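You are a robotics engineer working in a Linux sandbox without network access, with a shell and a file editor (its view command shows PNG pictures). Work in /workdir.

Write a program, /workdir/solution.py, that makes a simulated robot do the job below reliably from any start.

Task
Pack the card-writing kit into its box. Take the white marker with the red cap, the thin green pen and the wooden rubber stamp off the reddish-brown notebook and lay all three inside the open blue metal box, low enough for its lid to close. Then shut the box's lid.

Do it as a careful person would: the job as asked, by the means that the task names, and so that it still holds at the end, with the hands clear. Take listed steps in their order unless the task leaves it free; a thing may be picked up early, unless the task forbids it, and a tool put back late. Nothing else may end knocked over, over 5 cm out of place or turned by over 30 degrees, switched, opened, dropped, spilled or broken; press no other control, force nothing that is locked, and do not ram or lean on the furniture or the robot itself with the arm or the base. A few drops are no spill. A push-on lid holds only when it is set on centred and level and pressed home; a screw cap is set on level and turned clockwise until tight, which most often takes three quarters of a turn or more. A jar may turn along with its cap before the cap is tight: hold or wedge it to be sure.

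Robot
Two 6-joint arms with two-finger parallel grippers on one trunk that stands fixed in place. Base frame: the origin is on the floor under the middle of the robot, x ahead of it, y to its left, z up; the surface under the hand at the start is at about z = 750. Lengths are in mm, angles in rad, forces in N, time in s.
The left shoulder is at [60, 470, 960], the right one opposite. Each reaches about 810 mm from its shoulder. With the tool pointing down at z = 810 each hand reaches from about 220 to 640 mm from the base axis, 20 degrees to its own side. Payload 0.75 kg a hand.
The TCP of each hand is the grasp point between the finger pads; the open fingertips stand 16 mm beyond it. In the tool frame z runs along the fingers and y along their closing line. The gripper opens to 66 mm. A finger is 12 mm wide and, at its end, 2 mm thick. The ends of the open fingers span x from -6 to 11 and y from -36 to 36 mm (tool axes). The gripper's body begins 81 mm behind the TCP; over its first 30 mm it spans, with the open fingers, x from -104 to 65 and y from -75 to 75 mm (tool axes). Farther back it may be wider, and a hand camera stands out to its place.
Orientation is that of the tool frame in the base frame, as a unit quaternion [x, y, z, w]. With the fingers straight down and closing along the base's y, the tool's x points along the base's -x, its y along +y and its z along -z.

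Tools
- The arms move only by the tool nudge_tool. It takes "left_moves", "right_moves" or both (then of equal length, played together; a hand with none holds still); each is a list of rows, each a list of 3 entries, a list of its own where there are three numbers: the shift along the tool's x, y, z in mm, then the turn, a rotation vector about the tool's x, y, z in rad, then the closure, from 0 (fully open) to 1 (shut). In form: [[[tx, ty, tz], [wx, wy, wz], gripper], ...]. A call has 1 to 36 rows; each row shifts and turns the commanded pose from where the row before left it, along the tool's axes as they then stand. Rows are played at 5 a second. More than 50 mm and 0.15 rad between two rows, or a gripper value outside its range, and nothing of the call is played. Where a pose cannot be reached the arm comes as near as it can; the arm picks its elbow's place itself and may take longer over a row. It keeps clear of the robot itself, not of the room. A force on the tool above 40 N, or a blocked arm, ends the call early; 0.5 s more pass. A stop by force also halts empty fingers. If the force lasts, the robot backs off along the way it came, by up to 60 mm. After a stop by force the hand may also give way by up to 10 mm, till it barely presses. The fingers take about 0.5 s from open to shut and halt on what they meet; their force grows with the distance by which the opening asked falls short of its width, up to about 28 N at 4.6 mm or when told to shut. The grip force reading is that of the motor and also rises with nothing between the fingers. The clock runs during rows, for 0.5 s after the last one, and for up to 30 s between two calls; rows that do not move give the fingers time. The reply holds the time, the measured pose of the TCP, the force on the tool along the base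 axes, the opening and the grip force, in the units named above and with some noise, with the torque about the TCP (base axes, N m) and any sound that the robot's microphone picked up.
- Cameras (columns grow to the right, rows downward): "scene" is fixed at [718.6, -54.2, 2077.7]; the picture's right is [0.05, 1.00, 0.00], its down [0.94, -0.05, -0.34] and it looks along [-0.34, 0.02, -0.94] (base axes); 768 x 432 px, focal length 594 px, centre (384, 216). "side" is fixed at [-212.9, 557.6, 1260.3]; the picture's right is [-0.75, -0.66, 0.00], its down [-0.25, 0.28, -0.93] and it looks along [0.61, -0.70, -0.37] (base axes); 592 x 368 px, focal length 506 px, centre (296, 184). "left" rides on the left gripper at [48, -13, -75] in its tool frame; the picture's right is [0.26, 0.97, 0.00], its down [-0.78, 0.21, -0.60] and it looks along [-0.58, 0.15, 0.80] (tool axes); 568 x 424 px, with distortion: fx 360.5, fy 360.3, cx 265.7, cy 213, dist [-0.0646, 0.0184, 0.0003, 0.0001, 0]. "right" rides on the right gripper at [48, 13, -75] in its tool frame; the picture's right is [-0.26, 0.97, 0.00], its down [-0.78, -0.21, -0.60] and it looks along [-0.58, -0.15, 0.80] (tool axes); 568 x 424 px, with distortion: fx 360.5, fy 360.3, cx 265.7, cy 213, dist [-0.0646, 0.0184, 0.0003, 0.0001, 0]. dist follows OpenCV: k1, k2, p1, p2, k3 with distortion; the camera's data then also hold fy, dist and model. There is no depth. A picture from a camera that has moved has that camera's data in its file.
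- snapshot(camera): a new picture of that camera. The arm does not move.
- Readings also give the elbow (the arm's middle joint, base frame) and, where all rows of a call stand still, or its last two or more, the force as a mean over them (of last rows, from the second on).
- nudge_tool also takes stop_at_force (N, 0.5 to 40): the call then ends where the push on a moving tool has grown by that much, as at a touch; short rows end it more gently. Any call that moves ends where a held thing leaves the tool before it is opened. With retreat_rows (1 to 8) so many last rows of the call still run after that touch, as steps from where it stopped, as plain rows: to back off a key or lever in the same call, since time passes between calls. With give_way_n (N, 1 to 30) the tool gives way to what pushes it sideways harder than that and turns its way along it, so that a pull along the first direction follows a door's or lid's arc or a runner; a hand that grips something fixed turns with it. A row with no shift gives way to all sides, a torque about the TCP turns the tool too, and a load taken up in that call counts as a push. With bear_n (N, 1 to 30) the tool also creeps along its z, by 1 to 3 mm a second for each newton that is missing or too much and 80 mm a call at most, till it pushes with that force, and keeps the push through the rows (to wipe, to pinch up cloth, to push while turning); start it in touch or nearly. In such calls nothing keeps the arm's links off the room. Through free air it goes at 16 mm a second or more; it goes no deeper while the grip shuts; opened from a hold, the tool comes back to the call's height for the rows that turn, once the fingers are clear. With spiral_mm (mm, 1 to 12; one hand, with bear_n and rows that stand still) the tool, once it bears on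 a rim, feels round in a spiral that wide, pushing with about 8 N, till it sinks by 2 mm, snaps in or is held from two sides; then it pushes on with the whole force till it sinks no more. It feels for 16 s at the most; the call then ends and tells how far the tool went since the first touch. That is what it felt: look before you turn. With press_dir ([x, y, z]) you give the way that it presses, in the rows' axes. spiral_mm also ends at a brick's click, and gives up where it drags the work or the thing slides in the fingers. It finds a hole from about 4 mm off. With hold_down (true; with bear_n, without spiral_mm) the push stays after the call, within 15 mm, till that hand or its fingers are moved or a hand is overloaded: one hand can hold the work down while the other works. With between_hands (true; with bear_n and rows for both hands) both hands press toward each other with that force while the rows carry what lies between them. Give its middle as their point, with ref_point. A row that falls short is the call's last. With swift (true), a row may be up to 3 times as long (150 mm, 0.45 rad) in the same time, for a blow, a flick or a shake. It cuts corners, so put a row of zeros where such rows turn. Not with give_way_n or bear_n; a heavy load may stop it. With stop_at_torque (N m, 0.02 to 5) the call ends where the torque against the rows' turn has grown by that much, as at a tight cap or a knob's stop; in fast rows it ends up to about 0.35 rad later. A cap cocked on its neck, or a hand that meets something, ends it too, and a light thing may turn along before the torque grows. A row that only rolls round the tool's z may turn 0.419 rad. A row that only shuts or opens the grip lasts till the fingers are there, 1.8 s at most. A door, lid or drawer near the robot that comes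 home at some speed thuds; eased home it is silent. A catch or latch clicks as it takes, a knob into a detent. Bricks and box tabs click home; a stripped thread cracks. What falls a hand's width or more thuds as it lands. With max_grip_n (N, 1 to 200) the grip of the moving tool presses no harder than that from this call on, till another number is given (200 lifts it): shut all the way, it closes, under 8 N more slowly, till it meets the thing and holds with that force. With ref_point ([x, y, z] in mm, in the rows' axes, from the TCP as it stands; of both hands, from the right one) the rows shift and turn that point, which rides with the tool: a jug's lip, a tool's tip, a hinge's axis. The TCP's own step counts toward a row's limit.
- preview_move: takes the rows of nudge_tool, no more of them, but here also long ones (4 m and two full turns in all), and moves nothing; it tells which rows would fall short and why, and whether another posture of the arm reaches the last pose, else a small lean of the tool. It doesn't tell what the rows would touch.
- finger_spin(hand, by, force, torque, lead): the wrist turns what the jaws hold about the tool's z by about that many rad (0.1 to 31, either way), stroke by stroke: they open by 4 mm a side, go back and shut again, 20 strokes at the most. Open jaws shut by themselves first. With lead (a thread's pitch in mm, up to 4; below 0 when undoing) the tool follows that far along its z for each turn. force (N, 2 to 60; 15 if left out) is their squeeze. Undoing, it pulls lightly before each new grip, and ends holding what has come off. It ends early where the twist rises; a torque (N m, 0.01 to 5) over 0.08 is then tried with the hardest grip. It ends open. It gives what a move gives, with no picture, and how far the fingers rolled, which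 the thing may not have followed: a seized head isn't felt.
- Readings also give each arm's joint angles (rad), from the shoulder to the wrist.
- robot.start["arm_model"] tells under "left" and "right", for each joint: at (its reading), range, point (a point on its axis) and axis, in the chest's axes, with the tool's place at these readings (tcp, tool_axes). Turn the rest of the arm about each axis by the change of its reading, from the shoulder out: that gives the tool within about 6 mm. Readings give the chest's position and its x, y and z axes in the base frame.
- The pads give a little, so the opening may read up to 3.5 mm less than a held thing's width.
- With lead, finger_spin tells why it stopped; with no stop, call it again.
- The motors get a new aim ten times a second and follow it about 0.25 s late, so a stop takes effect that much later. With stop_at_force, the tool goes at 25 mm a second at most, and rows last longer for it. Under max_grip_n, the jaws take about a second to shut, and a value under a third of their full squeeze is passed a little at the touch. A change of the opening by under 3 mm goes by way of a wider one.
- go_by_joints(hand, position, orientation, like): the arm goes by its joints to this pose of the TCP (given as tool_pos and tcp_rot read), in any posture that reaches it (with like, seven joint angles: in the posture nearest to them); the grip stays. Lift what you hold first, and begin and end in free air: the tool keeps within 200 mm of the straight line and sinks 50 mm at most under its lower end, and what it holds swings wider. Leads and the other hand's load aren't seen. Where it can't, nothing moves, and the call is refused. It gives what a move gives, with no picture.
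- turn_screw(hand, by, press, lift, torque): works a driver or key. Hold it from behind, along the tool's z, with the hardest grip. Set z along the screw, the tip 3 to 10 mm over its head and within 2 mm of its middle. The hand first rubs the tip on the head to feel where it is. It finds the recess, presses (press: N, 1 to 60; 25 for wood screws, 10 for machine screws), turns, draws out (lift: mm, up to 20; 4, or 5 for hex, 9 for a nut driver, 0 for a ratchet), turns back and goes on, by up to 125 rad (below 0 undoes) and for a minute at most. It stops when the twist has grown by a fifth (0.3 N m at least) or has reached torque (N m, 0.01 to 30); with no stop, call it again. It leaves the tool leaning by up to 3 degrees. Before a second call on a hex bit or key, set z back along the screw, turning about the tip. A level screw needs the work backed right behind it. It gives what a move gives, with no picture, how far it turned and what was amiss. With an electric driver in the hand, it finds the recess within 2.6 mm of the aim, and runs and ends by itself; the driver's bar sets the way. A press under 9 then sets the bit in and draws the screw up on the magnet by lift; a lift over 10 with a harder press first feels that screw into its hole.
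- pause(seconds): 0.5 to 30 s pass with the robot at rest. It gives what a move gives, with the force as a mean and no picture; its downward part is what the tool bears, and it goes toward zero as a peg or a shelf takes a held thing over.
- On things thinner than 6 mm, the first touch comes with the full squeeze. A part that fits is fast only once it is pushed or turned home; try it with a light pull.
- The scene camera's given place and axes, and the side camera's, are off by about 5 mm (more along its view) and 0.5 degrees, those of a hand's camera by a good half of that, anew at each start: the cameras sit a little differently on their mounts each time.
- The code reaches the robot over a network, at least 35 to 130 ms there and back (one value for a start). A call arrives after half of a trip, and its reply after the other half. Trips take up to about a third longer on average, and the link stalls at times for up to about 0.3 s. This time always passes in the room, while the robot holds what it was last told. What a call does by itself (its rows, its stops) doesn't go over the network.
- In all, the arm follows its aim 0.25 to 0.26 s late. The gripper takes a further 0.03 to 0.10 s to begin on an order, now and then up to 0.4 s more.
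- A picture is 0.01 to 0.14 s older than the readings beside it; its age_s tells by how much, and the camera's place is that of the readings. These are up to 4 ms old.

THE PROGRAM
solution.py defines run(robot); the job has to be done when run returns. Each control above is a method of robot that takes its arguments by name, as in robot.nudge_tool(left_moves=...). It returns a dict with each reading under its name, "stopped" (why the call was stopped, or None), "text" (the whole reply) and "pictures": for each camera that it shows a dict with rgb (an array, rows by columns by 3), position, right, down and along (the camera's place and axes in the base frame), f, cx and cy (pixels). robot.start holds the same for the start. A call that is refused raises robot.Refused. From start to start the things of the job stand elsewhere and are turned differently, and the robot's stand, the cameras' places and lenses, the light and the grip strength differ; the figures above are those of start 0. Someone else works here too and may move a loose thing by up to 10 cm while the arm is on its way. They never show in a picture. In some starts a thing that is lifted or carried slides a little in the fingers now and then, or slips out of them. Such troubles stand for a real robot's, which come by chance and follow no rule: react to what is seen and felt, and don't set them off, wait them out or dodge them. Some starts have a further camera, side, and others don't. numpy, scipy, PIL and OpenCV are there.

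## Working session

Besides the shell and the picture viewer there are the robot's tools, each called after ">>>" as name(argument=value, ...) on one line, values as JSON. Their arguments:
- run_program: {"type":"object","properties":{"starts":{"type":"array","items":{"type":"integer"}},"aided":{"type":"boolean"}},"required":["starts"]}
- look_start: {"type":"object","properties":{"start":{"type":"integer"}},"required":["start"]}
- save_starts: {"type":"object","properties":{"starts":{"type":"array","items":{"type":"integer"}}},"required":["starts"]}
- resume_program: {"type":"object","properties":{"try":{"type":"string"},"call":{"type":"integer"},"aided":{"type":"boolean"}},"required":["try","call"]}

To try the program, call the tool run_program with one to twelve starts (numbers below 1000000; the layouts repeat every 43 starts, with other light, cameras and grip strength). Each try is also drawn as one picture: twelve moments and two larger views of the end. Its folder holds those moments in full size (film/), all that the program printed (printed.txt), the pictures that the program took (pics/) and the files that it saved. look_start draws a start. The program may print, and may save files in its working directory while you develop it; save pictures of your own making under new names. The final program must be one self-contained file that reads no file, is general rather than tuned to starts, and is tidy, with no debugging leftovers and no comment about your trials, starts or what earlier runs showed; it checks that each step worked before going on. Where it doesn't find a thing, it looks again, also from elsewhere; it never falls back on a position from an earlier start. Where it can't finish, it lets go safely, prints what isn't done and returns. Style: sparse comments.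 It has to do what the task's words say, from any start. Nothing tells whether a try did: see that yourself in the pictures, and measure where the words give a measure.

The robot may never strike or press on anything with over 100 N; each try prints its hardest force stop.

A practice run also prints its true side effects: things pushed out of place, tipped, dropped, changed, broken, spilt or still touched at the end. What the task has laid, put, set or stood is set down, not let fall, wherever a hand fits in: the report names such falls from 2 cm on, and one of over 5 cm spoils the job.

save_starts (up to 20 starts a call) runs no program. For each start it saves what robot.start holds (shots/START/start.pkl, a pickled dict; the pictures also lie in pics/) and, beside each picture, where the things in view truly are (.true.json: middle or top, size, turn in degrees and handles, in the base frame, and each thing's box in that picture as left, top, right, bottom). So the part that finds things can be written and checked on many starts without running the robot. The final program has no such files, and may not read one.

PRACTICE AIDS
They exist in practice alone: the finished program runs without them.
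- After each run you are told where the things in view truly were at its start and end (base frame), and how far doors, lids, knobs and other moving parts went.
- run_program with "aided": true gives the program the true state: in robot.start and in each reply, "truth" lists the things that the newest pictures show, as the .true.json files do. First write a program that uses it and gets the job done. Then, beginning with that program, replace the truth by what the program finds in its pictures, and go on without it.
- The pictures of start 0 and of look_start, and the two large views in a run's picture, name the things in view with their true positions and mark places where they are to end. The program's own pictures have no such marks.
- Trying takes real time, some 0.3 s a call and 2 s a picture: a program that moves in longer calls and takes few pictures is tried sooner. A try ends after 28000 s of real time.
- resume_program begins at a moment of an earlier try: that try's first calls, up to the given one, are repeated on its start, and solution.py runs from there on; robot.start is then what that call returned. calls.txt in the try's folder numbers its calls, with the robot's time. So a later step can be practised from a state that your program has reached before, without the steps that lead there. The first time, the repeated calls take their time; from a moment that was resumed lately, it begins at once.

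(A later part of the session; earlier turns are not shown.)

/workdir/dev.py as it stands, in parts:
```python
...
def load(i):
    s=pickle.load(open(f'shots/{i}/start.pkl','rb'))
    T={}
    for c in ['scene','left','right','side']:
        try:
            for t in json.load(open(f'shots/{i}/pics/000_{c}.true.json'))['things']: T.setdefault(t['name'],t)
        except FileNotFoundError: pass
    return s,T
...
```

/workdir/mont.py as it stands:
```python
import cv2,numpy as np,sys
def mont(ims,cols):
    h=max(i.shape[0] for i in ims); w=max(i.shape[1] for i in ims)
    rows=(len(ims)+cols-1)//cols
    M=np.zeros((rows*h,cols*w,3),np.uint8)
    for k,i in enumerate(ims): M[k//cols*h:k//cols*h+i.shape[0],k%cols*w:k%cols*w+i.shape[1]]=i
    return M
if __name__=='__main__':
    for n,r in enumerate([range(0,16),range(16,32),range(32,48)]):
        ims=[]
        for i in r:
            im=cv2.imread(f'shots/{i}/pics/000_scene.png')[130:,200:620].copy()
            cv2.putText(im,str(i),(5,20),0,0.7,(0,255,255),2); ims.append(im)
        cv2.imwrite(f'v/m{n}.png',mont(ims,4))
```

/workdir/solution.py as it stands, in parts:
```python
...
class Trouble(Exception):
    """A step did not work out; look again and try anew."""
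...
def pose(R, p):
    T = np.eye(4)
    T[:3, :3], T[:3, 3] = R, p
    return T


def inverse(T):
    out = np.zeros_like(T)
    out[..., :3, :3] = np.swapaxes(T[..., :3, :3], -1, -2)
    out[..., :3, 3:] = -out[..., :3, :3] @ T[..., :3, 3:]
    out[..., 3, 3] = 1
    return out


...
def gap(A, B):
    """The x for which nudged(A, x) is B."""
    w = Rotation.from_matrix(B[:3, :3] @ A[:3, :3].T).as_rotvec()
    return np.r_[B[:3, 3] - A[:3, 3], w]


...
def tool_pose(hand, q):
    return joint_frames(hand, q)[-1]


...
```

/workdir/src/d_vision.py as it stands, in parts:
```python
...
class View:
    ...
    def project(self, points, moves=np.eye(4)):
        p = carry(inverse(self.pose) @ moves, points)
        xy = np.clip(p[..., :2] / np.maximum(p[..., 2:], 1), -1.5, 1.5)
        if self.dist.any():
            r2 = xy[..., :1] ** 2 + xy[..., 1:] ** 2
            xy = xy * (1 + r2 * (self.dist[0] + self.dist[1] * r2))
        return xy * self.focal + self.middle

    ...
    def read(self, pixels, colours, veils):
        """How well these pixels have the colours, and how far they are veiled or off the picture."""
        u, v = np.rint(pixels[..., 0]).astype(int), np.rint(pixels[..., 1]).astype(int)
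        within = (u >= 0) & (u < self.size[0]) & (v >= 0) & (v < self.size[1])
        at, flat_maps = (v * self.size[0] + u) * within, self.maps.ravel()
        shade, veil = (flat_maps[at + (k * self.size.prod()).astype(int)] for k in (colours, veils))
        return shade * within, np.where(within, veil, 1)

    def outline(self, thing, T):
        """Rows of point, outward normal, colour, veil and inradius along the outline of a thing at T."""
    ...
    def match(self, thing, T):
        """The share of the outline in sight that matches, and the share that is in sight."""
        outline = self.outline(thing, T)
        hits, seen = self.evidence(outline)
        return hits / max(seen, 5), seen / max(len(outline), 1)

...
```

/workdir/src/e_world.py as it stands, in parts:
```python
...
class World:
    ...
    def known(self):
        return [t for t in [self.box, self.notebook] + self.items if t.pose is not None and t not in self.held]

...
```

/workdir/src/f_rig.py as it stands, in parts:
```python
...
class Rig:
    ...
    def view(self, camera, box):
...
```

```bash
    if name=='notebook':return shift(c[0],c[1],750)@turn('z',y+np.pi/2)
    if name=='stamp':return shift(c[0],c[1],764)@turn('z',np.pi/2)
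    return shift(c[0],c[1],764+(9.2 if name=='marker' else 5.2))@turn('z',np.pi/2)
def paint(view,things,s=1):
    im=cv2.resize(view.rgb[...,::-1].astype(np.uint8),None,fx=s,fy=s,interpolation=cv2.INTER_CUBIC)
    for t in things:
        if t.pose is None: continue
        o=view.outline(t,t.pose)
        for u,v in (view.project(o[:,:3])+.5)*s-.5:
            if abs(u)<3000 and abs(v)<3000: cv2.circle(im,(int(u*16),int(v*16)),24,(0,255,255),-1,cv2.LINE_AA,4)
    return im
def mapim(view):
    pal=np.array([(255,80,0),(40,60,130),(0,0,255),(230,230,230),(0,220,0),(0,190,240),(90,40,90)],np.float32)
    return np.clip(np.tensordot(view.maps[:7],pal,(0,0)),0,255).astype(np.uint8)
class Fake:
    def __init__(s,start): s.start=start
def truejob(i):
    s,T=dev.load(i);job=Job(Fake(s));w=job.world
    for t in [w.box,w.notebook]+w.items:t.pose=truepose(t.name,T)
    w.fence();return job,s,T
def describe(T):
    z=T[:3,2];x=-T[:3,0]
    return '(%4.0f %4.0f %4.0f) tilt%3.0f yaw%5.0f'%(*T[:3,3],np.degrees(np.arccos(-z[2])),np.degrees(np.arctan2(x[1],x[0])))
E
cat > u5.py <<'E'
from lib import *
import sys
for i in range(int(sys.argv[1]),int(sys.argv[2])):
    job,s,T=truejob(i);w=job.world;P=job.planner;out=[]
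    for it in w.items:
        t0=time.time()
        try:arm,pk,m=P.fetching(it)
        except Trouble as e: out.append(str(e));continue
        g=it.picks[pk.index];txt='%s %s%3.0f t%2.0f'%(it.name[0],arm.hand[0],pk.score,np.degrees(np.arccos(-pk.pose[2,2])))
        if m:
            txt+=' P%3.0f z%4.0f a%2.0f'%(m.score,m.giver_pose[2,3],P.hands_apart(arm,g,[m.take])[0]);arm=job.rig.other(arm);g=m.take._replace(pose=it.regarded(m.take.pose))
        else: txt+=' '*15
        pl=P.placing(arm,it,g,P.spots(it));it.pose=pl.pose@inverse(g.pose);L=inverse(w.box.pose)@it.pose
        room=P.room(arm,arm.joints(pl.pose)[0],g.width+10,it,g.pose,low=True)
        out.append(txt+' pl%3.0f r%2.0f y%3.0f %2.0fs'%(pl.score,room,carry(L,it.balls[:,:3]).mean(0)[1],time.time()-t0))
    print('%2d'%i,' | '.join(out),flush=True)
E
export OMP_NUM_THREADS=1 OPENBLAS_NUM_THREADS=1; (python3 u5.py 0 22 > v/o1.txt 2>&1 & python3 u5.py 22 43 > v/o2.txt 2>&1; wait); cat v/o1.txt v/o2.txt
```

```text
 0 m l 11 t15 P 16 z 985 a17 pl 23 r27 y-36  4s | p l 15 t15 P  3 z 988 a32 pl 10 r19 y  9  4s | s l 11 t30 P 15 z 905 a 9 pl 24 r25 y  4  3s
 1 m l 15 t 0 P 18 z 884 a13 pl 23 r27 y-36  4s | p l 14 t15                pl  4 r18 y 18  4s | s l 20 t 0 P  5 z 905 a 8 pl  7 r16 y -0  3s
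 2 m l 15 t 0                pl 17 r20 y-27  4s | p l 15 t15                pl 12 r11 y-54  5s | s l 20 t 0 P 13 z 905 a 8 pl 26 r31 y  6  3s
 3 m l 13 t 0                pl 16 r20 y-27  3s | p l 15 t15                pl 11 r10 y-54  4s | s l 20 t 0 P 16 z 905 a12 pl 19 r20 y  4  2s
 4 m l 14 t 0 P 18 z 884 a15 pl 23 r27 y-36  4s | p l 15 t15 P 14 z 887 a21 pl 17 r25 y -9  5s | s l 20 t 0 P  7 z 918 a 3 pl  8 r12 y  4  3s
 5 m l 15 t 0 P 18 z 884 a13 pl 23 r27 y-36  5s | p l 15 t15                pl 11 r20 y  9  6s | s l 20 t 0 P 16 z 905 a12 pl 18 r18 y  4  5s
 6 m l 11 t15 P 16 z 886 a17 pl 23 r27 y-36  3s | p l 15 t15 P 13 z 890 a22 pl 17 r25 y -9  4s | s l 12 t30 P 15 z 905 a 9 pl 18 r25 y  4  3s
 7 m l 14 t 0 P 17 z 886 a15 pl 23 r27 y-36  4s | p l 15 t15 P 13 z 886 a22 pl 17 r25 y -9  4s | s l 14 t30 P 16 z 905 a 9 pl 22 r25 y  4  3s
 8 m l 15 t 0 P 18 z 884 a13 pl 23 r27 y-36  4s | p l 15 t15 P 15 z 887 a19 pl 17 r25 y -9  6s | s l 20 t 0 P 15 z 905 a12 pl 18 r18 y  4  5s
 9 m l 15 t 0 P 18 z 884 a13 pl 23 r27 y-36  5s | p r 20 t15                pl 12 r19 y -9  6s | s l 20 t 0 P 14 z 905 a 8 pl 15 r20 y 17  4s
10 m l 11 t15                pl 17 r20 y-36  3s | p l 15 t15                pl 11 r20 y  9  5s | s l 20 t 0 P 13 z 905 a 8 pl 20 r24 y-11  5s
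11 m l 15 t 0                pl 17 r18 y-45  1s | p l 15 t15                pl 12 r20 y -9  5s | s l 20 t 0 P  5 z 905 a 8 pl  5 r23 y  4  3s
12 m l 13 t 0 P 19 z 884 a13 pl 23 r27 y-36  4s | p l 15 t15                pl 10 r20 y  9  5s | s l 20 t 0 P  8 z 905 a 3 pl  7 r18 y  6  5s
13 m l 15 t 0 P 18 z 884 a13 pl 23 r27 y-36  5s | p r 20 t15                pl 12 r19 y -9  7s | s l 20 t 0 P 14 z 905 a 8 pl 15 r20 y 17  4s
14 m l 15 t 0 P 18 z 884 a13 pl 23 r27 y-36  4s | p l 15 t15 P 15 z 887 a21 pl 17 r25 y -9  6s | s l 20 t 0 P 15 z 905 a12 pl 18 r18 y  4  5s
15 m l 13 t 0 P 17 z 886 a16 pl 23 r27 y-36  4s | p l 15 t15 P 13 z 890 a22 pl 17 r25 y -9  4s | s l 17 t15 P 13 z 962 a13 pl 18 r18 y  4  3s
16 m l 15 t 0                pl 12 r20 y-18  5s | p l 15 t15                pl 10 r 9 y-45  5s | s l 20 t 0 P 14 z 905 a 8 pl 24 r31 y  6  4s
17 m l 11 t15                pl 17 r20 y-36  4s | p l 15 t15                pl  7 r17 y  9  4s | s l 12 t30 P 14 z 912 a 9 pl 24 r25 y  4  1s
18 m l 15 t 0 P 18 z 884 a13 pl 23 r27 y-36  4s | p r 15 t15                pl 12 r19 y -9  6s | s l 20 t 0 P 15 z 905 a12 pl 18 r18 y  4  4s
19 m l 15 t 0 P 17 z 884 a13 pl 23 r27 y-36  4s | p l 14 t15                pl  4 r16 y -0  5s | s l 20 t 0 P 14 z 905 a12 pl 18 r18 y  4  3s
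20 m l 14 t 0                pl 17 r20 y-27  1s | p l 15 t15                pl 10 r10 y-54  6s | s r 20 t30 P 16 z 905 a13 pl 18 r18 y-29  5s
21 m l 13 t 0                pl  8 r20 y-18  3s | p l 15 t15                pl  9 r 9 y-45  3s | s l 20 t 0 P -4 z 955 a 3 pl -4 r 2 y 13  2s
22 m l 15 t 0 P 18 z 884 a13 pl 23 r27 y-36  5s | p l 15 t15 P 15 z 887 a19 pl 17 r25 y -9  7s | s l 20 t 0 P 14 z 905 a 8 pl 15 r20 y 17  5s
23 m l 15 t 0 P 14 z1034 a13 pl 23 r27 y-36  5s | p l 15 t15 P  3 z 988 a32 pl 10 r19 y  9  5s | s l 17 t15 P 12 z1005 a 8 pl 25 r25 y  4  3s
24 m l 15 t 0 P 18 z 884 a13 pl 23 r27 y-36  4s | p l 15 t15 P 15 z 886 a20 pl 17 r25 y -9  6s | s l 20 t 0 P 15 z 905 a12 pl 18 r18 y  4  4s
25 m l 13 t 0                pl 14 r20 y-36  4s | p l 14 t15                pl 11 r20 y -9  5s | s l 20 t 0 P  8 z 905 a 8 pl  8 r24 y  4  3s
26 m l 15 t 0 P 18 z 884 a13 pl 23 r27 y-36  4s | p l 15 t15 P  6 z 887 a31 pl 10 r19 y  9  6s | s l 20 t 0 P 14 z 905 a 8 pl 24 r25 y  4  4s
27 m l 11 t15 P 18 z 934 a15 pl 23 r27 y-36  4s | p l 15 t15 P  9 z 890 a20 pl 13 r26 y-18  4s | s l 17 t 0 P 12 z1005 a 8 pl 18 r31 y  6  3s
28 m l 13 t 0 P 17 z 984 a13 pl 23 r27 y-36  5s | p l 15 t15 P 11 z 986 a20 pl 17 r25 y -9  5s | s l 20 t 0 P 10 z1013 a 8 pl 24 r25 y  4  3s
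29 m l 13 t 0                pl 16 r20 y-36  4s | p l 15 t15                pl 11 r20 y  9  6s | s l 20 t 0 P 16 z 905 a12 pl 18 r18 y  4  4s
30 m l 15 t 0 P 18 z 884 a13 pl 23 r27 y-36  4s | p l 15 t15                pl  7 r20 y  9  6s | s l 20 t 0 P 16 z 905 a12 pl 18 r18 y  4  3s
31 m l 15 t 0 P 18 z 884 a13 pl 23 r27 y-36  5s | p r 20 t15                pl 11 r19 y  9  7s | s l 20 t 0 P 15 z 905 a12 pl 18 r18 y  4  4s
32 m l 13 t 0                pl 17 r20 y-36  1s | p l 15 t15                pl 11 r20 y  9  4s | s l 16 t 0 P 17 z 915 a 9 pl 22 r23 y-40  2s
33 m l 15 t 0                pl 13 r20 y-18  4s | p l 15 t15 P 16 z 887 a21 pl 18 r20 y-45  6s | s l 20 t 0 P 14 z 905 a 8 pl 24 r31 y  6  4s
34 m l 15 t 0                pl 13 r20 y-18  5s | p l 15 t15                pl 10 r 9 y-45  6s | s l 20 t 0 P 14 z 905 a 8 pl 24 r31 y  6  5s
35 m l 15 t 0 P 17 z 884 a13 pl 23 r27 y-36  4s | p l 15 t15                pl 10 r20 y  9  5s | s l 20 t 0 P 15 z 905 a12 pl 18 r18 y  4  2s
36 m l 15 t 0 P 18 z 884 a13 pl 23 r27 y-36  4s | p l 15 t15                pl  6 r20 y  9  5s | s l 20 t 0 P 14 z 905 a12 pl 18 r18 y  4  4s
37 m l 15 t 0                pl 13 r20 y-18  4s | p l 15 t15                pl  9 r 9 y-45  4s | s l 20 t 0 P  6 z 905 a12 pl 10 r11 y 24  3s
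38 m l 15 t 0 P 18 z 884 a13 pl 23 r27 y-36  4s | p r 20 t15                pl 11 r19 y  9  7s | s l 20 t 0 P 15 z 905 a12 pl 18 r18 y  4  5s
39 m l 15 t 0 P 18 z 884 a13 pl 23 r27 y-36  5s | p l 15 t15 P  6 z 887 a31 pl 10 r19 y  9  5s | s l 20 t 0 P 16 z 905 a12 pl 18 r18 y  4  3s
40 m l 14 t 0 P 16 z 985 a15 pl 23 r27 y-36  4s | p l 15 t15                pl  5 r16 y  0  4s | s l 12 t30 P 14 z 912 a 9 pl 23 r23 y  4  1s
41 m l 13 t 0 P 17 z 985 a13 pl 23 r27 y-36  4s | p l 15 t15 P 11 z 988 a20 pl 17 r25 y -9  5s | s l 18 t 0 P 12 z1005 a 8 pl 15 r20 y 17  3s
42 m l 13 t 0                pl 17 r20 y-27  3s | p l 15 t15                pl 11 r10 y-54  5s | s l 20 t 0 P 13 z 955 a 8 pl 23 r24 y  6  3s
```

```bash
cd /workdir; cat > devtail.py <<'E'


# ---- development only
import pickle, time, traceback
np.set_printoptions(precision=1, suppress=True, linewidth=220)
_LOG = open('log.txt', 'w'); _S = {'t': 0.0, 'n': 0, 'calls': 0, 'truth': {}, 'shots': []}
def say(*a): print('%5.1f c%d' % (_S['t'], _S['calls']), *a, file=_LOG, flush=True)
def six(x): return np.r_[x[:3], np.degrees(x[3:])]
def desc(T):
    if T is None: return 'None'
    return '(%.0f %.0f %.0f) tilt%.0f yaw%.0f' % (*T[:3, 3], np.degrees(np.arccos(np.clip(abs(T[2, 2]), 0, 1))), np.degrees(np.arctan2(-T[1, 0], -T[0, 0])))
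class Spy:
    def __init__(s, robot): s.r = robot; s.start = robot.start; s.Refused = robot.Refused
    def __getattr__(s, name):
        def call(**k):
            r = getattr(s.r, name)(**k); _S['calls'] += 1
            _S['t'] = r.get('time', _S['t'])
            extra = [l for l in r['text'].split('\n') if l and not l.startswith(('left', 'right', 'chest', 'time', 'stops so far', 'truth'))]
            if name != 'snapshot':
                _S['last'] = r
                if extra or r['stopped']: say('   TEXT', r['stopped'], extra)
            else: _S['pic'] = (k['camera'], r['pictures'][k['camera']])
            if r.get('truth'):
                tr = r['truth']; tr = tr['things'] if isinstance(tr, dict) and 'things' in tr else tr
                if name == 'snapshot': _S['truth'] = {t['name']: t for t in tr}
            return r
        return call
def wrap(cls, name, before=None, after=None):
    f = getattr(cls, name)
    def g(self, *a, **k):
        if before: before(self, *a, **k)
        out = f(self, *a, **k)
        if after: after(self, out, *a, **k)
        return out
    setattr(cls, name, g)
def keep(view, things, tag):
    im = view.rgb[..., ::-1].astype(np.uint8).copy()
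    for t in things:
        if t.pose is None: continue
        for u, v in view.project(view.outline(t, t.pose)[:, :3]):
            if abs(u) < 3000 and abs(v) < 3000: cv2.circle(im, (int(u * 16), int(v * 16)), 12 if tag == 'scene' else 22, (0, 255, 255), -1, cv2.LINE_AA, 4)
    cv2.putText(im, 'c%d %s' % (_S['calls'], tag), (5, 18), 0, .6, (255, 0, 255), 2)
    cv2.imwrite('o%03d_%s.jpg' % (_S['calls'], tag), im)
def _view(self, out, *a): _S['view'] = out
wrap(Rig, 'view', after=_view)
def _state(job):
    return dict(calls=_S['calls'], poses={t.name: t.pose for t in [job.world.box, job.world.notebook] + job.world.items}, held=[t.name for t in job.world.held],
                arms={h: dict(vars(a), load=a.load and a.load.name, grip=a.grip and tuple(a.grip)) for h, a in job.rig.arms.items()})
def _pre(job, *a, **k): _S['pre'] = _state(job)
def _shot(job, kind): _S['shots'].append(dict(_S['pre'], kind=kind, pic=_S['pic'], truth=_S['truth'], post=_state(job)))
def _look(job, out, arm, wanted=()):
    v = _S['view']; _shot(job, 'look')
    say('look', arm.hand, out[1], desc(arm.pose), 'err', six(arm.error), 'sd', six(np.sqrt(np.diag(arm.spread))), ' '.join('%s %.2f/%.2f' % (t.name[0], *v.match(t, t.pose)) for t in job.world.known()))
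    for t in wanted: say('     ', t.name, desc(t.pose))
    keep(v, job.world.known(), arm.hand)
wrap(Job, 'look', _pre, _look)
def _survey(job, out, *a, **k):
    v = _S['view']; w = job.world; _shot(job, 'survey')
    say('survey', ' | '.join('%s %s %.2f/%.2f' % (t.name[0], desc(t.pose), *v.match(t, t.pose)) for t in w.known()))
    keep(v, w.known(), 'scene')
wrap(Job, 'survey', _pre, _survey)
def _ml0(job, giver, taker): _S['was'] = giver.pose @ inverse(giver.grip.pose)
def _ml(job, out, giver, taker):
    it = giver.load; say('load', out, it.name, 'moved', six(gap(_S['was'], it.pose)), '%.2f/%.2f' % _S['view'].match(it, it.pose)); keep(_S['view'], [it] + job.world.known(), taker.hand); _S['shots'][-1]['kind'] = 'load'
wrap(Job, 'measure_load', _ml0, _ml)
def _follow(rig, out, arm, path, speed): say('   follow', arm.hand[0], desc(arm.pose), 'miss', six(gap(tool_pose(arm.hand, path[-1]), arm.reading)), 'dq', np.degrees(arm.q - path[-1]), 'w', arm.width, 'F', _S['last'][arm.hand + '_force'])
wrap(Rig, 'follow', after=_follow)
wrap(Rig, 'push_aim', after=lambda rig, out, arm, o: say('   step', o, arm.pose[:3, 3], 'F', _S['last'][arm.hand + '_force']))
wrap(Rig, 'set_opening', after=lambda rig, out, arm, o: say('   opening', arm.hand[0], o, arm.width, _S['last'][arm.hand + '_gripper_force']))
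def _fetch(p, out, item):
    arm, pick, m = out; say('PLAN', item.name, arm.hand, 'pick %.0f' % pick.score, desc(pick.pose), 'pass %.0f %s' % (m.score, desc(m.giver_pose)) if m else '')
wrap(Planner, 'fetching', after=_fetch)
for _n in ('pick', 'pass_over', 'place'):
    wrap(Job, _n, before=lambda job, arm, *a, _n=_n: say(_n.upper(), arm.hand))
_ti = Trouble.__init__
def _trouble(self, *a): say('TROUBLE', *a); print('%.0f TROUBLE' % _S['t'], *a); Exception.__init__(self, *a)
Trouble.__init__ = _trouble
_run = run
def run(robot):
    t0 = time.time()
    try: _run(Spy(robot))
    except Exception: say(traceback.format_exc()); print(traceback.format_exc()[-600:])
    finally:
        pickle.dump(_S['shots'], open('shots.pkl', 'wb')); print('sim %.0f s, real %.0f s, %d calls' % (_S['t'], time.time() - t0, _S['calls']))
E
cat > build.py <<'E'
import glob,sys
s=''.join(open(f).read() for f in sorted(glob.glob('/workdir/src/*.py')))
for extra in sys.argv[1:]: s+=open(extra).read()
open('/workdir/solution.py','w').write(s);compile(s,'solution.py','exec');print(len(s.split('\n')),'lines')
E
cat > ov.py <<'E'
import glob,sys,cv2,re
from mont import mont
d=sorted(glob.glob('runs/'+sys.argv[1]+'*'))[-1];lo,hi=(int(sys.argv[2]),int(sys.argv[3])) if len(sys.argv)>3 else (0,999)
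fs=[f for f in sorted(glob.glob(d+'/o*.jpg')) if lo<=int(re.findall(r'o(\d+)_',f)[-1])<=hi and (len(sys.argv)>4 or 'scene' not in f)]
ims=[cv2.imread(f) for f in fs];ims=[cv2.resize(i if i.shape[1]==568 else i[:,100:680],(426,318),interpolation=cv2.INTER_AREA) for i in ims]
cv2.imwrite('v/a.png',mont(ims,4));print(len(ims))
E
python3 build.py devtail.py
```

```text
1264 lines
```

>>> run_program(starts=[1], aided=true)

```text
start 1: the program ran to its end; ended at 305 s after 131 calls; force stops 0; side effects: none; picture: runs/008_start1/film.png
truly, at the start (base frame, mm): marker pen middle [420.0, 190.0, 773.0], turned -90.0 degrees; cash box middle [450.0, -61.0, 776.0], turned -179.0 degrees; rubber stamp middle [290.0, 190.0, 803.0], turned -90.0 degrees; pen middle [360.0, 190.0, 769.0], turned -90.0 degrees; cash box lid middle [452.0, -191.0, 884.0], turned to 105.0 degrees (shut 0.0, open 105.0); notebook middle [350.0, 190.0, 757.0], turned -90.0 degrees; prayer mat case middle [605.0, 339.0, 954.0], turned 21.0 degrees; lemon tart box middle [603.0, 246.0, 887.0], turned 5.0 degrees; large brocade gift tub middle [280.0, -270.0, 767.0], turned -90.0 degrees; white flower sprig middle [663.0, 233.0, 899.0], turned -82.0 degrees; white flower sprig middle [650.0, 288.0, 892.0], turned -81.0 degrees; leaf sprig middle [661.0, 284.0, 918.0], turned -81.0 degrees; small brocade gift tub middle [400.0, -270.0, 768.0], turned -90.0 degrees; leaf sprig middle [682.0, 224.0, 894.0], turned -81.0 degrees; white flower sprig middle [697.0, 229.0, 901.0], turned -81.0 degrees; shrink film middle [676.0, 288.0, 903.0]
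truly, at the end (base frame, mm): marker pen middle [450.0, -48.0, 762.0], turned 7.0 degrees; cash box middle [448.0, -57.0, 776.0], turned -180.0 degrees; rubber stamp middle [386.0, -70.0, 775.0], turned -25.0 degrees; pen middle [416.0, -6.0, 758.0], turned 2.0 degrees; cash box lid middle [449.0, -187.0, 884.0], turned to 105.0 degrees (shut 0.0, open 105.0); large brocade gift tub middle [280.0, -270.0, 767.0], turned -90.0 degrees; small brocade gift tub middle [400.0, -270.0, 768.0], turned -90.0 degrees; notebook middle [338.0, 190.0, 757.0], turned -90.0 degrees; lining cloth middle [340.0, -470.0, 756.0]; prayer mat case middle [605.0, 339.0, 954.0], turned 21.0 degrees; brown hamper middle [350.0, 570.0, 812.0], turned -90.0 degrees; lemon tart box middle [603.0, 246.0, 887.0], turned 5.0 degrees; brown hamper lid middle [350.0, 704.0, 971.0], turned to 110.0 degrees (shut 0.0, open 110.0); heat gun switch middle [572.0, -317.0, 804.0], slid to 0.0 (shut 0.0, open 21.0); white flower sprig middle [650.0, 288.0, 892.0], turned -81.0 degrees
truly, parts that move: cash box lid turns from 0 (shut) to 105 (open) degrees: 105 at the start, 105 to 105 on the way, 105 at the end; brown hamper lid turns from 0 (shut) to 110 (open) degrees: 110 at the start, 110 to 110 on the way, 110 at the end; heat gun switch slides from 0 (shut) to 21 (open) mm: 0 at the start, 0 to 0 on the way, 0 at the end
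sim 300 s, real 504 s, 131 calls
```

```bash
cd /workdir; cut -c1-215 runs/008_start1/log.txt | head -90; python3 ov.py 008
```

```text
  3.2 c1    follow l (214 301 1071) tilt0 yaw-55 miss [-1.1  0.9  1.2 -0.3  0.   0.4] dq [ 0.1 -0.4  0.1 -0.2  0.1 -0.3] w 66.1 F [7.2, -8.2, 7.8]
  6.2 c2    follow r (213 -300 1069) tilt1 yaw55 miss [-1.8 -0.5 -0.9  0.5  0.   0.2] dq [-0.1 -0.6  0.6  0.4 -0.4 -0.2] w 65.9 F [6.7, 9.1, 6.9]
  6.2 c3 survey b (438 -65 750) tilt0 yaw1 0.95/1.00 | n (339 185 750) tilt0 yaw180 0.97/1.00 | m (407 187 773) tilt0 yaw-90 0.90/1.00 | p (348 186 769) tilt0 yaw-90 0.92/1.00 | s (275 186 764) tilt0 yaw-87 0.99/1.0
  6.2 c4 look left True (210 305 1070) tilt3 yaw-54 err [-4.   4.1 -1.1  3.5 -0.9  0.7] sd [3.  3.3 2.5 0.5 0.5 0.4] b 0.92/0.56 n 0.96/0.96 m 0.93/1.00 p 0.89/0.99 s 0.85/1.00
  6.2 c5 look right True (204 -306 1072) tilt1 yaw55 err [-9.5 -5.2  2.7  0.6  0.5 -0.4] sd [3.8 2.7 3.2 0.2 0.4 0.4] b 0.71/0.97 n 0.70/0.54 m 0.65/1.00 p 0.86/0.91 s 0.85/0.41
  6.2 c5 PLAN marker left pick 14 (410 184 780) tilt0 yaw-90 pass 17 (342 56 884) tilt55 yaw-180
  6.2 c5 PICK left
 22.0 c6    follow l (411 181 859) tilt0 yaw-91 miss [ 0.9 -2.6 -0.9  0.2  0.1 -0.7] dq [-0.2  0.6 -0.9  0.1  0.5  0.3] w 45.9 F [-10.1, 9.5, 2.1]
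 22.0 c7 survey b (438 -65 750) tilt0 yaw1 0.96/1.00 | n (338 185 750) tilt0 yaw-180 0.98/0.66 | m (407 187 773) tilt0 yaw-84 0.84/0.30 | p (349 185 769) tilt0 yaw-90 0.58/0.14 | s (276 186 764) tilt0 yaw-87 0.99/1.
 22.0 c8 look left True (402 175 860) tilt0 yaw-92 err [-12.6  -2.   -0.6   3.5  -0.8  -0.3] sd [2.2 2.3 2.4 0.8 0.9 0.5] b 0.97/0.21 n 0.87/0.26 m 0.99/0.62 p 0.93/0.42 s 1.00/0.10
 22.0 c8       marker (409 186 773) tilt0 yaw-89
 25.9 c9    follow l (408 181 809) tilt0 yaw-89 miss [-0.5 -2.8 -3.3 -0.3  0.4  0.3] dq [-0.1  0.6 -0.4 -0.6 -0.1 -0.1] w 45.9 F [0.0, -0.8, 5.0]
 27.3 c10    follow l (407 187 807) tilt1 yaw-90 miss [-2.1  3.  -5.   0.6  0.8 -0.1] dq [0.1 0.5 0.1 0.  0.3 0.3] w 45.9 F [10.6, -8.2, -3.4]
 28.9 c11    follow l (409 183 811) tilt0 yaw-90 miss [ 0.8 -1.1 -1.2 -0.2 -0.2 -0.2] dq [-0.   0.2 -0.1 -0.1 -0.4  0.2] w 45.9 F [2.4, -1.1, -7.5]
 28.9 c12 look left True (409 184 814) tilt0 yaw-90 err [-13.   -0.1   2.9   4.1  -0.4  -0.4] sd [1.4 1.9 1.3 0.5 0.6 0.5] b 0.98/0.15 n 0.87/0.26 m 0.92/0.69 p 0.95/0.31 s 0.00/0.00
 28.9 c12       marker (409 185 773) tilt0 yaw-89
 31.8 c13    follow l (409 181 787) tilt1 yaw-89 miss [-0.2 -1.5  2.5 -0.4 -0.3  0.2] dq [-0.1 -0.4  0.2 -0.2 -0.3 -0.2] w 45.9 F [3.7, -4.2, 5.4]
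 32.9 c14    step [-0. -0. -3.] [408.8 181.1 784.6] F [3.9, -3.3, 7.6]
 33.9 c15    step [-0. -0. -3.] [409.  181.1 784.5] F [-7.8, 7.3, 9.5]
 34.9 c16    step [-0. -0. -3.] [409.3 181.  784.2] F [-5.4, 4.9, 17.6]
 35.9 c17    step [0.  0.  6.6] [409.1 181.  784.4] F [-6.0, 5.7, 8.2]
 37.3 c18    opening l 0 15.6 33.1
 39.8 c19    follow l (409 180 854) tilt0 yaw-90 miss [-0.2 -0.9 -4.9  0.4  0.6 -0. ] dq [-0.1  0.9 -0.5 -0.   0.3 -0.1] w 15.6 F [0.0, -0.1, -8.9]
 39.8 c19 PASS_OVER left
 56.1 c21    follow l (344 53 892) tilt56 yaw180 miss [ 1.3 -2.2  7.9 -0.6 -0.9 -0.2] dq [-0.1 -0.7 -0.3  0.2  0.   0. ] w 15.6 F [-9.3, 10.3, 4.6]
 59.9 c22    follow r (396 -10 939) tilt49 yaw-1 miss [ 2.9 -0.2  1.   0.1  0.5 -0.4] dq [-0.3  0.3 -0.6 -0.1  0.4  0.7] w 65.9 F [-10.7, -9.1, 1.6]
 59.9 c23 look right True (407 -13 928) tilt50 yaw-2 err [ 2.1 -7.5 -8.1  1.3  0.4 -1.9] sd [5.9 1.9 3.5 0.5 1.3 0.7] b 1.00/0.23 n 0.73/0.28 p 0.00/0.00 s 0.00/0.00
 59.9 c23 load True marker moved [  5.4  -5.8 -14.6   6.2  -1.2  -5.7] 0.60/0.41
 62.5 c24    follow r (395 4 894) tilt55 yaw-7 miss [ 0.3 -1.  -3.2 -0.3  0.1 -0.3] dq [ 0.   0.2  0.2 -0.  -0.3  0.1] w 46.0 F [3.0, 1.5, 4.5]
 64.4 c25    follow r (397 8 901) tilt56 yaw-6 miss [ 2.1  3.3  3.8  0.4 -0.3  0. ] dq [ 0.1  0.2 -0.9 -0.2  0.1  0.4] w 46.0 F [-4.9, -4.7, -3.2]
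 65.8 c26    follow r (396 4 895) tilt56 yaw-6 miss [ 1.2 -0.6 -1.5  0.4 -0.4 -0. ] dq [-0.2  0.2  0.3  1.7 -0.1 -2.1] w 46.0 F [8.9, 9.5, -4.6]
 67.2 c27    follow r (396 4 895) tilt55 yaw-7 miss [ 0.7 -0.4 -1.6 -0.6  0.3 -0.3] dq [ 0.   0.1 -0.3 -1.3 -0.2  1.6] w 46.0 F [-0.7, -1.8, -7.1]
 67.2 c28 look right True (398 3 895) tilt55 yaw-6 err [ 4.9 -9.  -8.1  0.8  0.7 -1.6] sd [4.3 1.6 2.7 0.4 1.1 0.6] b 0.99/0.20 n 0.65/0.26 p 0.00/0.00 s 0.00/0.00
 67.2 c28 load True marker moved [ 2.3  1.8  0.   1.1 -2.5 -3.6] 0.53/0.45
 70.1 c29    follow r (403 29 885) tilt57 yaw-10 miss [ 3.6  0.1  4.2  0.3 -0.4  0.1] dq [-0.3 -0.1 -0.6 -0.8  0.3  0.5] w 46.0 F [-7.9, -12.1, 5.3]
 71.5 c30    follow r (400 30 881) tilt57 yaw-10 miss [-0.2  1.3 -0.2  0.  -0.4 -0.3] dq [ 0.3  0.   0.1  0.9 -0.6 -0.9] w 46.0 F [-1.1, -1.1, 3.6]
 73.0 c31    opening r 0 13.9 33.4
 74.4 c32    opening l 34.4 34.7 0.0
 76.6 c33    follow l (341 108 930) tilt56 yaw179 miss [-2.4 -0.5 -2.4 -0.2  0.3 -0.2] dq [-0.2  0.3  0.4 -0.6  0.2  0.6] w 34.7 F [10.8, -9.9, -6.5]
 88.9 c35    follow l (215 301 1073) tilt1 yaw-55 miss [ 0.3  0.8  3.  -0.5 -0.9 -0.2] dq [ 0.  -0.7 -0.   0.2 -0.3  0.2] w 34.7 F [-4.5, 4.5, -4.0]
 88.9 c35 PLACE right
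102.8 c37    follow r (390 -29 909) tilt12 yaw-179 miss [-0.5  1.3  1.6  0.3 -0.6  0.2] dq [ 0.2 -0.3  0.3 -0.2 -0.6 -0. ] w 13.8 F [-14.1, -17.9, -3.9]
102.8 c38 survey b (439 -65 750) tilt0 yaw1 0.96/0.85 | n (330 185 750) tilt0 yaw180 0.97/1.00 | p (335 186 769) tilt0 yaw-91 0.91/1.00 | s (267 186 764) tilt0 yaw-88 0.99/1.00
102.8 c39 look right True (376 -25 911) tilt13 yaw-177 err [-9.  -5.  -6.1  1.5  0.1  0.2] sd [5.5 2.7 5.6 0.8 1.  1. ] b 0.09/0.18 n 0.75/0.44 p 0.88/0.92 s 0.77/0.53
106.3 c40    follow r (390 -31 840) tilt12 yaw-179 miss [-0.8  0.1 -1.8 -0.3  0.1  0.1] dq [ 0.1  0.2 -0.1 -0.1  0.1  0.1] w 13.8 F [-2.1, -1.8, 4.3]
108.6 c41    follow r (392 -30 775) tilt12 yaw-179 miss [ 0.7  0.8 -1.7 -0.3  0.3  0.1] dq [-0.   0.7 -1.   0.   0.7 -0. ] w 13.8 F [1.4, 3.3, 5.1]
109.6 c42    step [-0. -0. -3.] [390.8 -30.7 772.8] F [2.3, 3.4, 5.4]
110.6 c43    step [-0. -0. -3.] [390.6 -30.9 769.8] F [2.2, 2.5, 5.8]
111.6 c44    step [-0. -0. -3.] [390.6 -31.1 766.9] F [2.5, 2.8, 5.1]
112.6 c45    step [-0. -0. -3.] [390.3 -31.  765.6] F [-8.9, -9.5, 9.7]
113.7 c46    step [-0. -0. -3.] [391.1 -30.4 766. ] F [-2.6, -2.2, 11.9]
114.7 c47    step [0.  0.  6.1] [391.1 -30.4 765.9] F [10.8, 13.1, 7.0]
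116.9 c48    opening r 28.4 28.6 0.1
120.2 c49    follow r (390 -33 894) tilt11 yaw-180 miss [ -0.7  -1.9 -13.3  -0.9   0.7  -0.3] dq [-0.   1.   0.8 -0.  -0.6  0.2] w 28.6 F [-0.8, 0.1, -8.8]
125.2 c50    follow r (211 -304 1074) tilt1 yaw55 miss [-4.1 -4.2  4.   0.7 -0.4 -0.4] dq [-0.1 -1.6  0.5  0.2  0.3  0.3] w 28.6 F [9.2, 8.7, 5.1]
125.2 c51 survey b (438 -65 750) tilt0 yaw1 0.96/1.00 | n (330 185 750) tilt0 yaw180 0.98/1.00 | m (433 -40 761) tilt12 yaw-8 0.95/1.00 | p (336 186 769) tilt0 yaw-91 0.91/1.00 | s (267 186 764) tilt0 yaw-88 0.99/1.
125.2 c52 look left True (223 299 1068) tilt1 yaw-54 err [-6.1 -0.4 -2.2  4.1 -0.9  0.8] sd [3.4 3.3 2.9 0.5 0.6 0.3] b 0.91/0.38 n 0.98/0.79 m 0.82/0.67 p 0.86/1.00 s 0.72/0.57
125.2 c53 look right True (209 -305 1086) tilt0 yaw54 err [-11.   -5.9   5.6   0.4   0.5  -0.2] sd [5.  4.1 5.6 0.3 0.7 0.8] b 0.79/0.50 n 0.15/0.15 m 0.69/1.00 p 0.00/0.00 s 0.00/0.07
125.2 c53 PLAN pen left pick 15 (335 218 780) tilt0 yaw89 
125.2 c53 PICK left
139.5 c54    follow l (334 222 854) tilt1 yaw90 miss [-1.   3.9 -6.   0.8  0.7  0.2] dq [0.3 0.7 0.3 0.1 0.1 0.1] w 38.7 F [-1.2, 0.8, 4.8]
139.5 c55 survey b (438 -65 750) tilt0 yaw1 0.96/1.00 | n (330 185 750) tilt0 yaw-180 0.98/0.91 | m (433 -40 761) tilt12 yaw-8 0.94/1.00 | p (336 186 769) tilt0 yaw-93 0.87/0.67 | s (266 186 764) tilt0 yaw-86 0.99/1
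139.5 c56 look left True (331 222 855) tilt1 yaw87 err [-9.5  0.1 -0.8  4.  -0.5 -1.6] sd [2.7 1.8 0.5 0.8 1.  0.8] b 0.00/0.00 n 0.81/0.41 m 0.00/0.00 p 0.97/0.43 s 0.90/0.68
139.5 c56       pen (335 184 769) tilt0 yaw-91
143.0 c57    follow l (332 218 809) tilt1 yaw90 miss [-2.8  1.3 -3.3  0.6  0.7  0.2] dq [-0.1  0.4  0.1  0.1  0.3 -0.4] w 38.7 F [2.6, -1.1, 5.1]
144.6 c58    follow l (334 217 808) tilt0 yaw90 miss [-1.   1.1 -3.8  0.   0.3  0.4] dq [ 0.1  0.4  0.3 -0.2 -0.5 -0.1] w 38.7 F [-2.3, 0.8, -5.4]
146.0 c59    follow l (336 216 811) tilt0 yaw89 miss [ 0.4 -0.1 -1.2  0.   0.1 -0.5] dq [ 0.1  0.3 -0.1 -0.1 -0.   0.6] w 38.7 F [-2.5, 2.5, -10.1]
146.0 c60 look left True (336 215 811) tilt0 yaw89 err [-8.9 -1.  -0.6  4.  -0.3 -1.4] sd [2.1 1.5 1.5 0.7 0.8 0.7] b 0.00/0.00 n 0.78/0.20 m 0.00/0.00 p 0.99/0.54 s 0.82/0.49
146.0 c60       pen (336 184 769) tilt0 yaw-90
148.8 c61    follow l (336 217 787) tilt1 yaw90 miss [ 0.4 -0.2  1.9 -0.1 -0.5  0.1] dq [-0.1 -0.4  0.2  0.4 -0.3 -0.4] w 38.7 F [3.6, -3.1, 6.1]
149.8 c62    step [-0. -0. -3.] [336.4 216.4 783.8] F [3.4, -3.6, 6.6]
150.8 c63    step [-0. -0. -3.] [336.3 216.7 780.7] F [2.8, -2.9, 6.3]
151.9 c64    step [-0. -0. -3.] [336.7 216.7 780.5] F [2.2, -3.0, 14.8]
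152.9 c65    step [-0. -0. -3.] [337.  216.8 780.4] F [1.4, -1.1, 21.0]
153.9 c66    step [0.  0.  6.7] [336.5 216.8 780.7] F [0.7, 0.4, 5.9]
155.3 c67    opening l 0 8.8 32.9
157.8 c68    follow l (335 218 853) tilt0 yaw90 miss [-1.2  1.6 -3.1 -0.   0.2  0.3] dq [ 0.1  0.1  0.6 -0.2 -0.5 -0.1] w 8.8 F [-3.1, 1.9, -10.5]
157.8 c68 PLACE left
173.2 c70    follow l (373 -12 904) tilt0 yaw-179 miss [ 0.4 -0.3 -4.3  0.4 -0.2 -0.3] dq [-0.1  0.5 -0.1  0.4 -0.2  0.2] w 8.8 F [4.8, -6.8, 3.2]
173.2 c71 survey b (438 -65 750) tilt0 yaw1 0.94/0.87 | n (329 185 750) tilt0 yaw180 0.93/0.74 | m (433 -39 761) tilt12 yaw-7 0.98/0.89 | s (266 184 764) tilt0 yaw-89 0.89/0.23
173.2 c72 look left True (373 -10 902) tilt1 yaw-178 err [-9.1  1.4 -2.2  3.8 -0.6  0.4] sd [8.7 3.  6.8 1.4 1.7 0.8] b 0.66/0.13 n 0.94/0.11 m -0.03/0.40 s 0.00/0.00
177.4 c73    follow l (373 -11 839) tilt1 yaw-179 miss [ 0.4  1.3 -3.6  0.3  0.6 -0.4] dq [ 0.2  0.7 -0.6 -0.4  0.6  0.6] w 8.8 F [-1.0, -0.2, 4.4]
179.0 c74    follow l (372 -11 835) tilt1 yaw-179 miss [-0.4  1.5 -7.5  0.7  0.2 -0.3] dq [-0.   0.7  0.1  0.2 -0.1  0.3] w 8.8 F [16.1, -21.5, 0.0]
180.4 c75    follow l (372 -11 839) tilt1 yaw-179 miss [-1.1  0.8 -4.4  0.3  0.4  0.1] dq [ 0.   0.4  0.1 -0.2  0.  -0.1] w 8.8 F [11.2, -17.8, -3.6]
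181.8 c76    follow l (374 -13 844) tilt1 yaw-179 miss [ 1.1 -1.2  1.5 -0.4 -0.4 -0.2] dq [-0.  -0.1 -0.   0.1 -0.3  0.2] w 8.8 F [3.4, -5.6, -5.5]
184.2 c77    follow l (373 -14 786) tilt1 yaw-179 miss [ 0.  -1.5  7.9 -0.8 -0.4  0.1] dq [-0.  -1.2  0.9 -0.2 -0.5 -0.1] w 8.8 F [4.7, -6.9, 5.0]
185.3 c78    step [-0. -0. -3.] [372.6 -13.  783. ] F [1.7, -1.9, 5.2]
186.3 c79    step [-0. -0. -3.] [372.2 -12.4 778. ] F [-2.6, 2.8, 4.3]
187.3 c80    step [-0. -0. -3.] [372.8 -13.5 776.7] F [3.7, -6.6, 4.5]
188.3 c81    step [-0. -0. -3.] [373.  -13.6 773.4] F [5.7, -7.5, 5.7]
21
```

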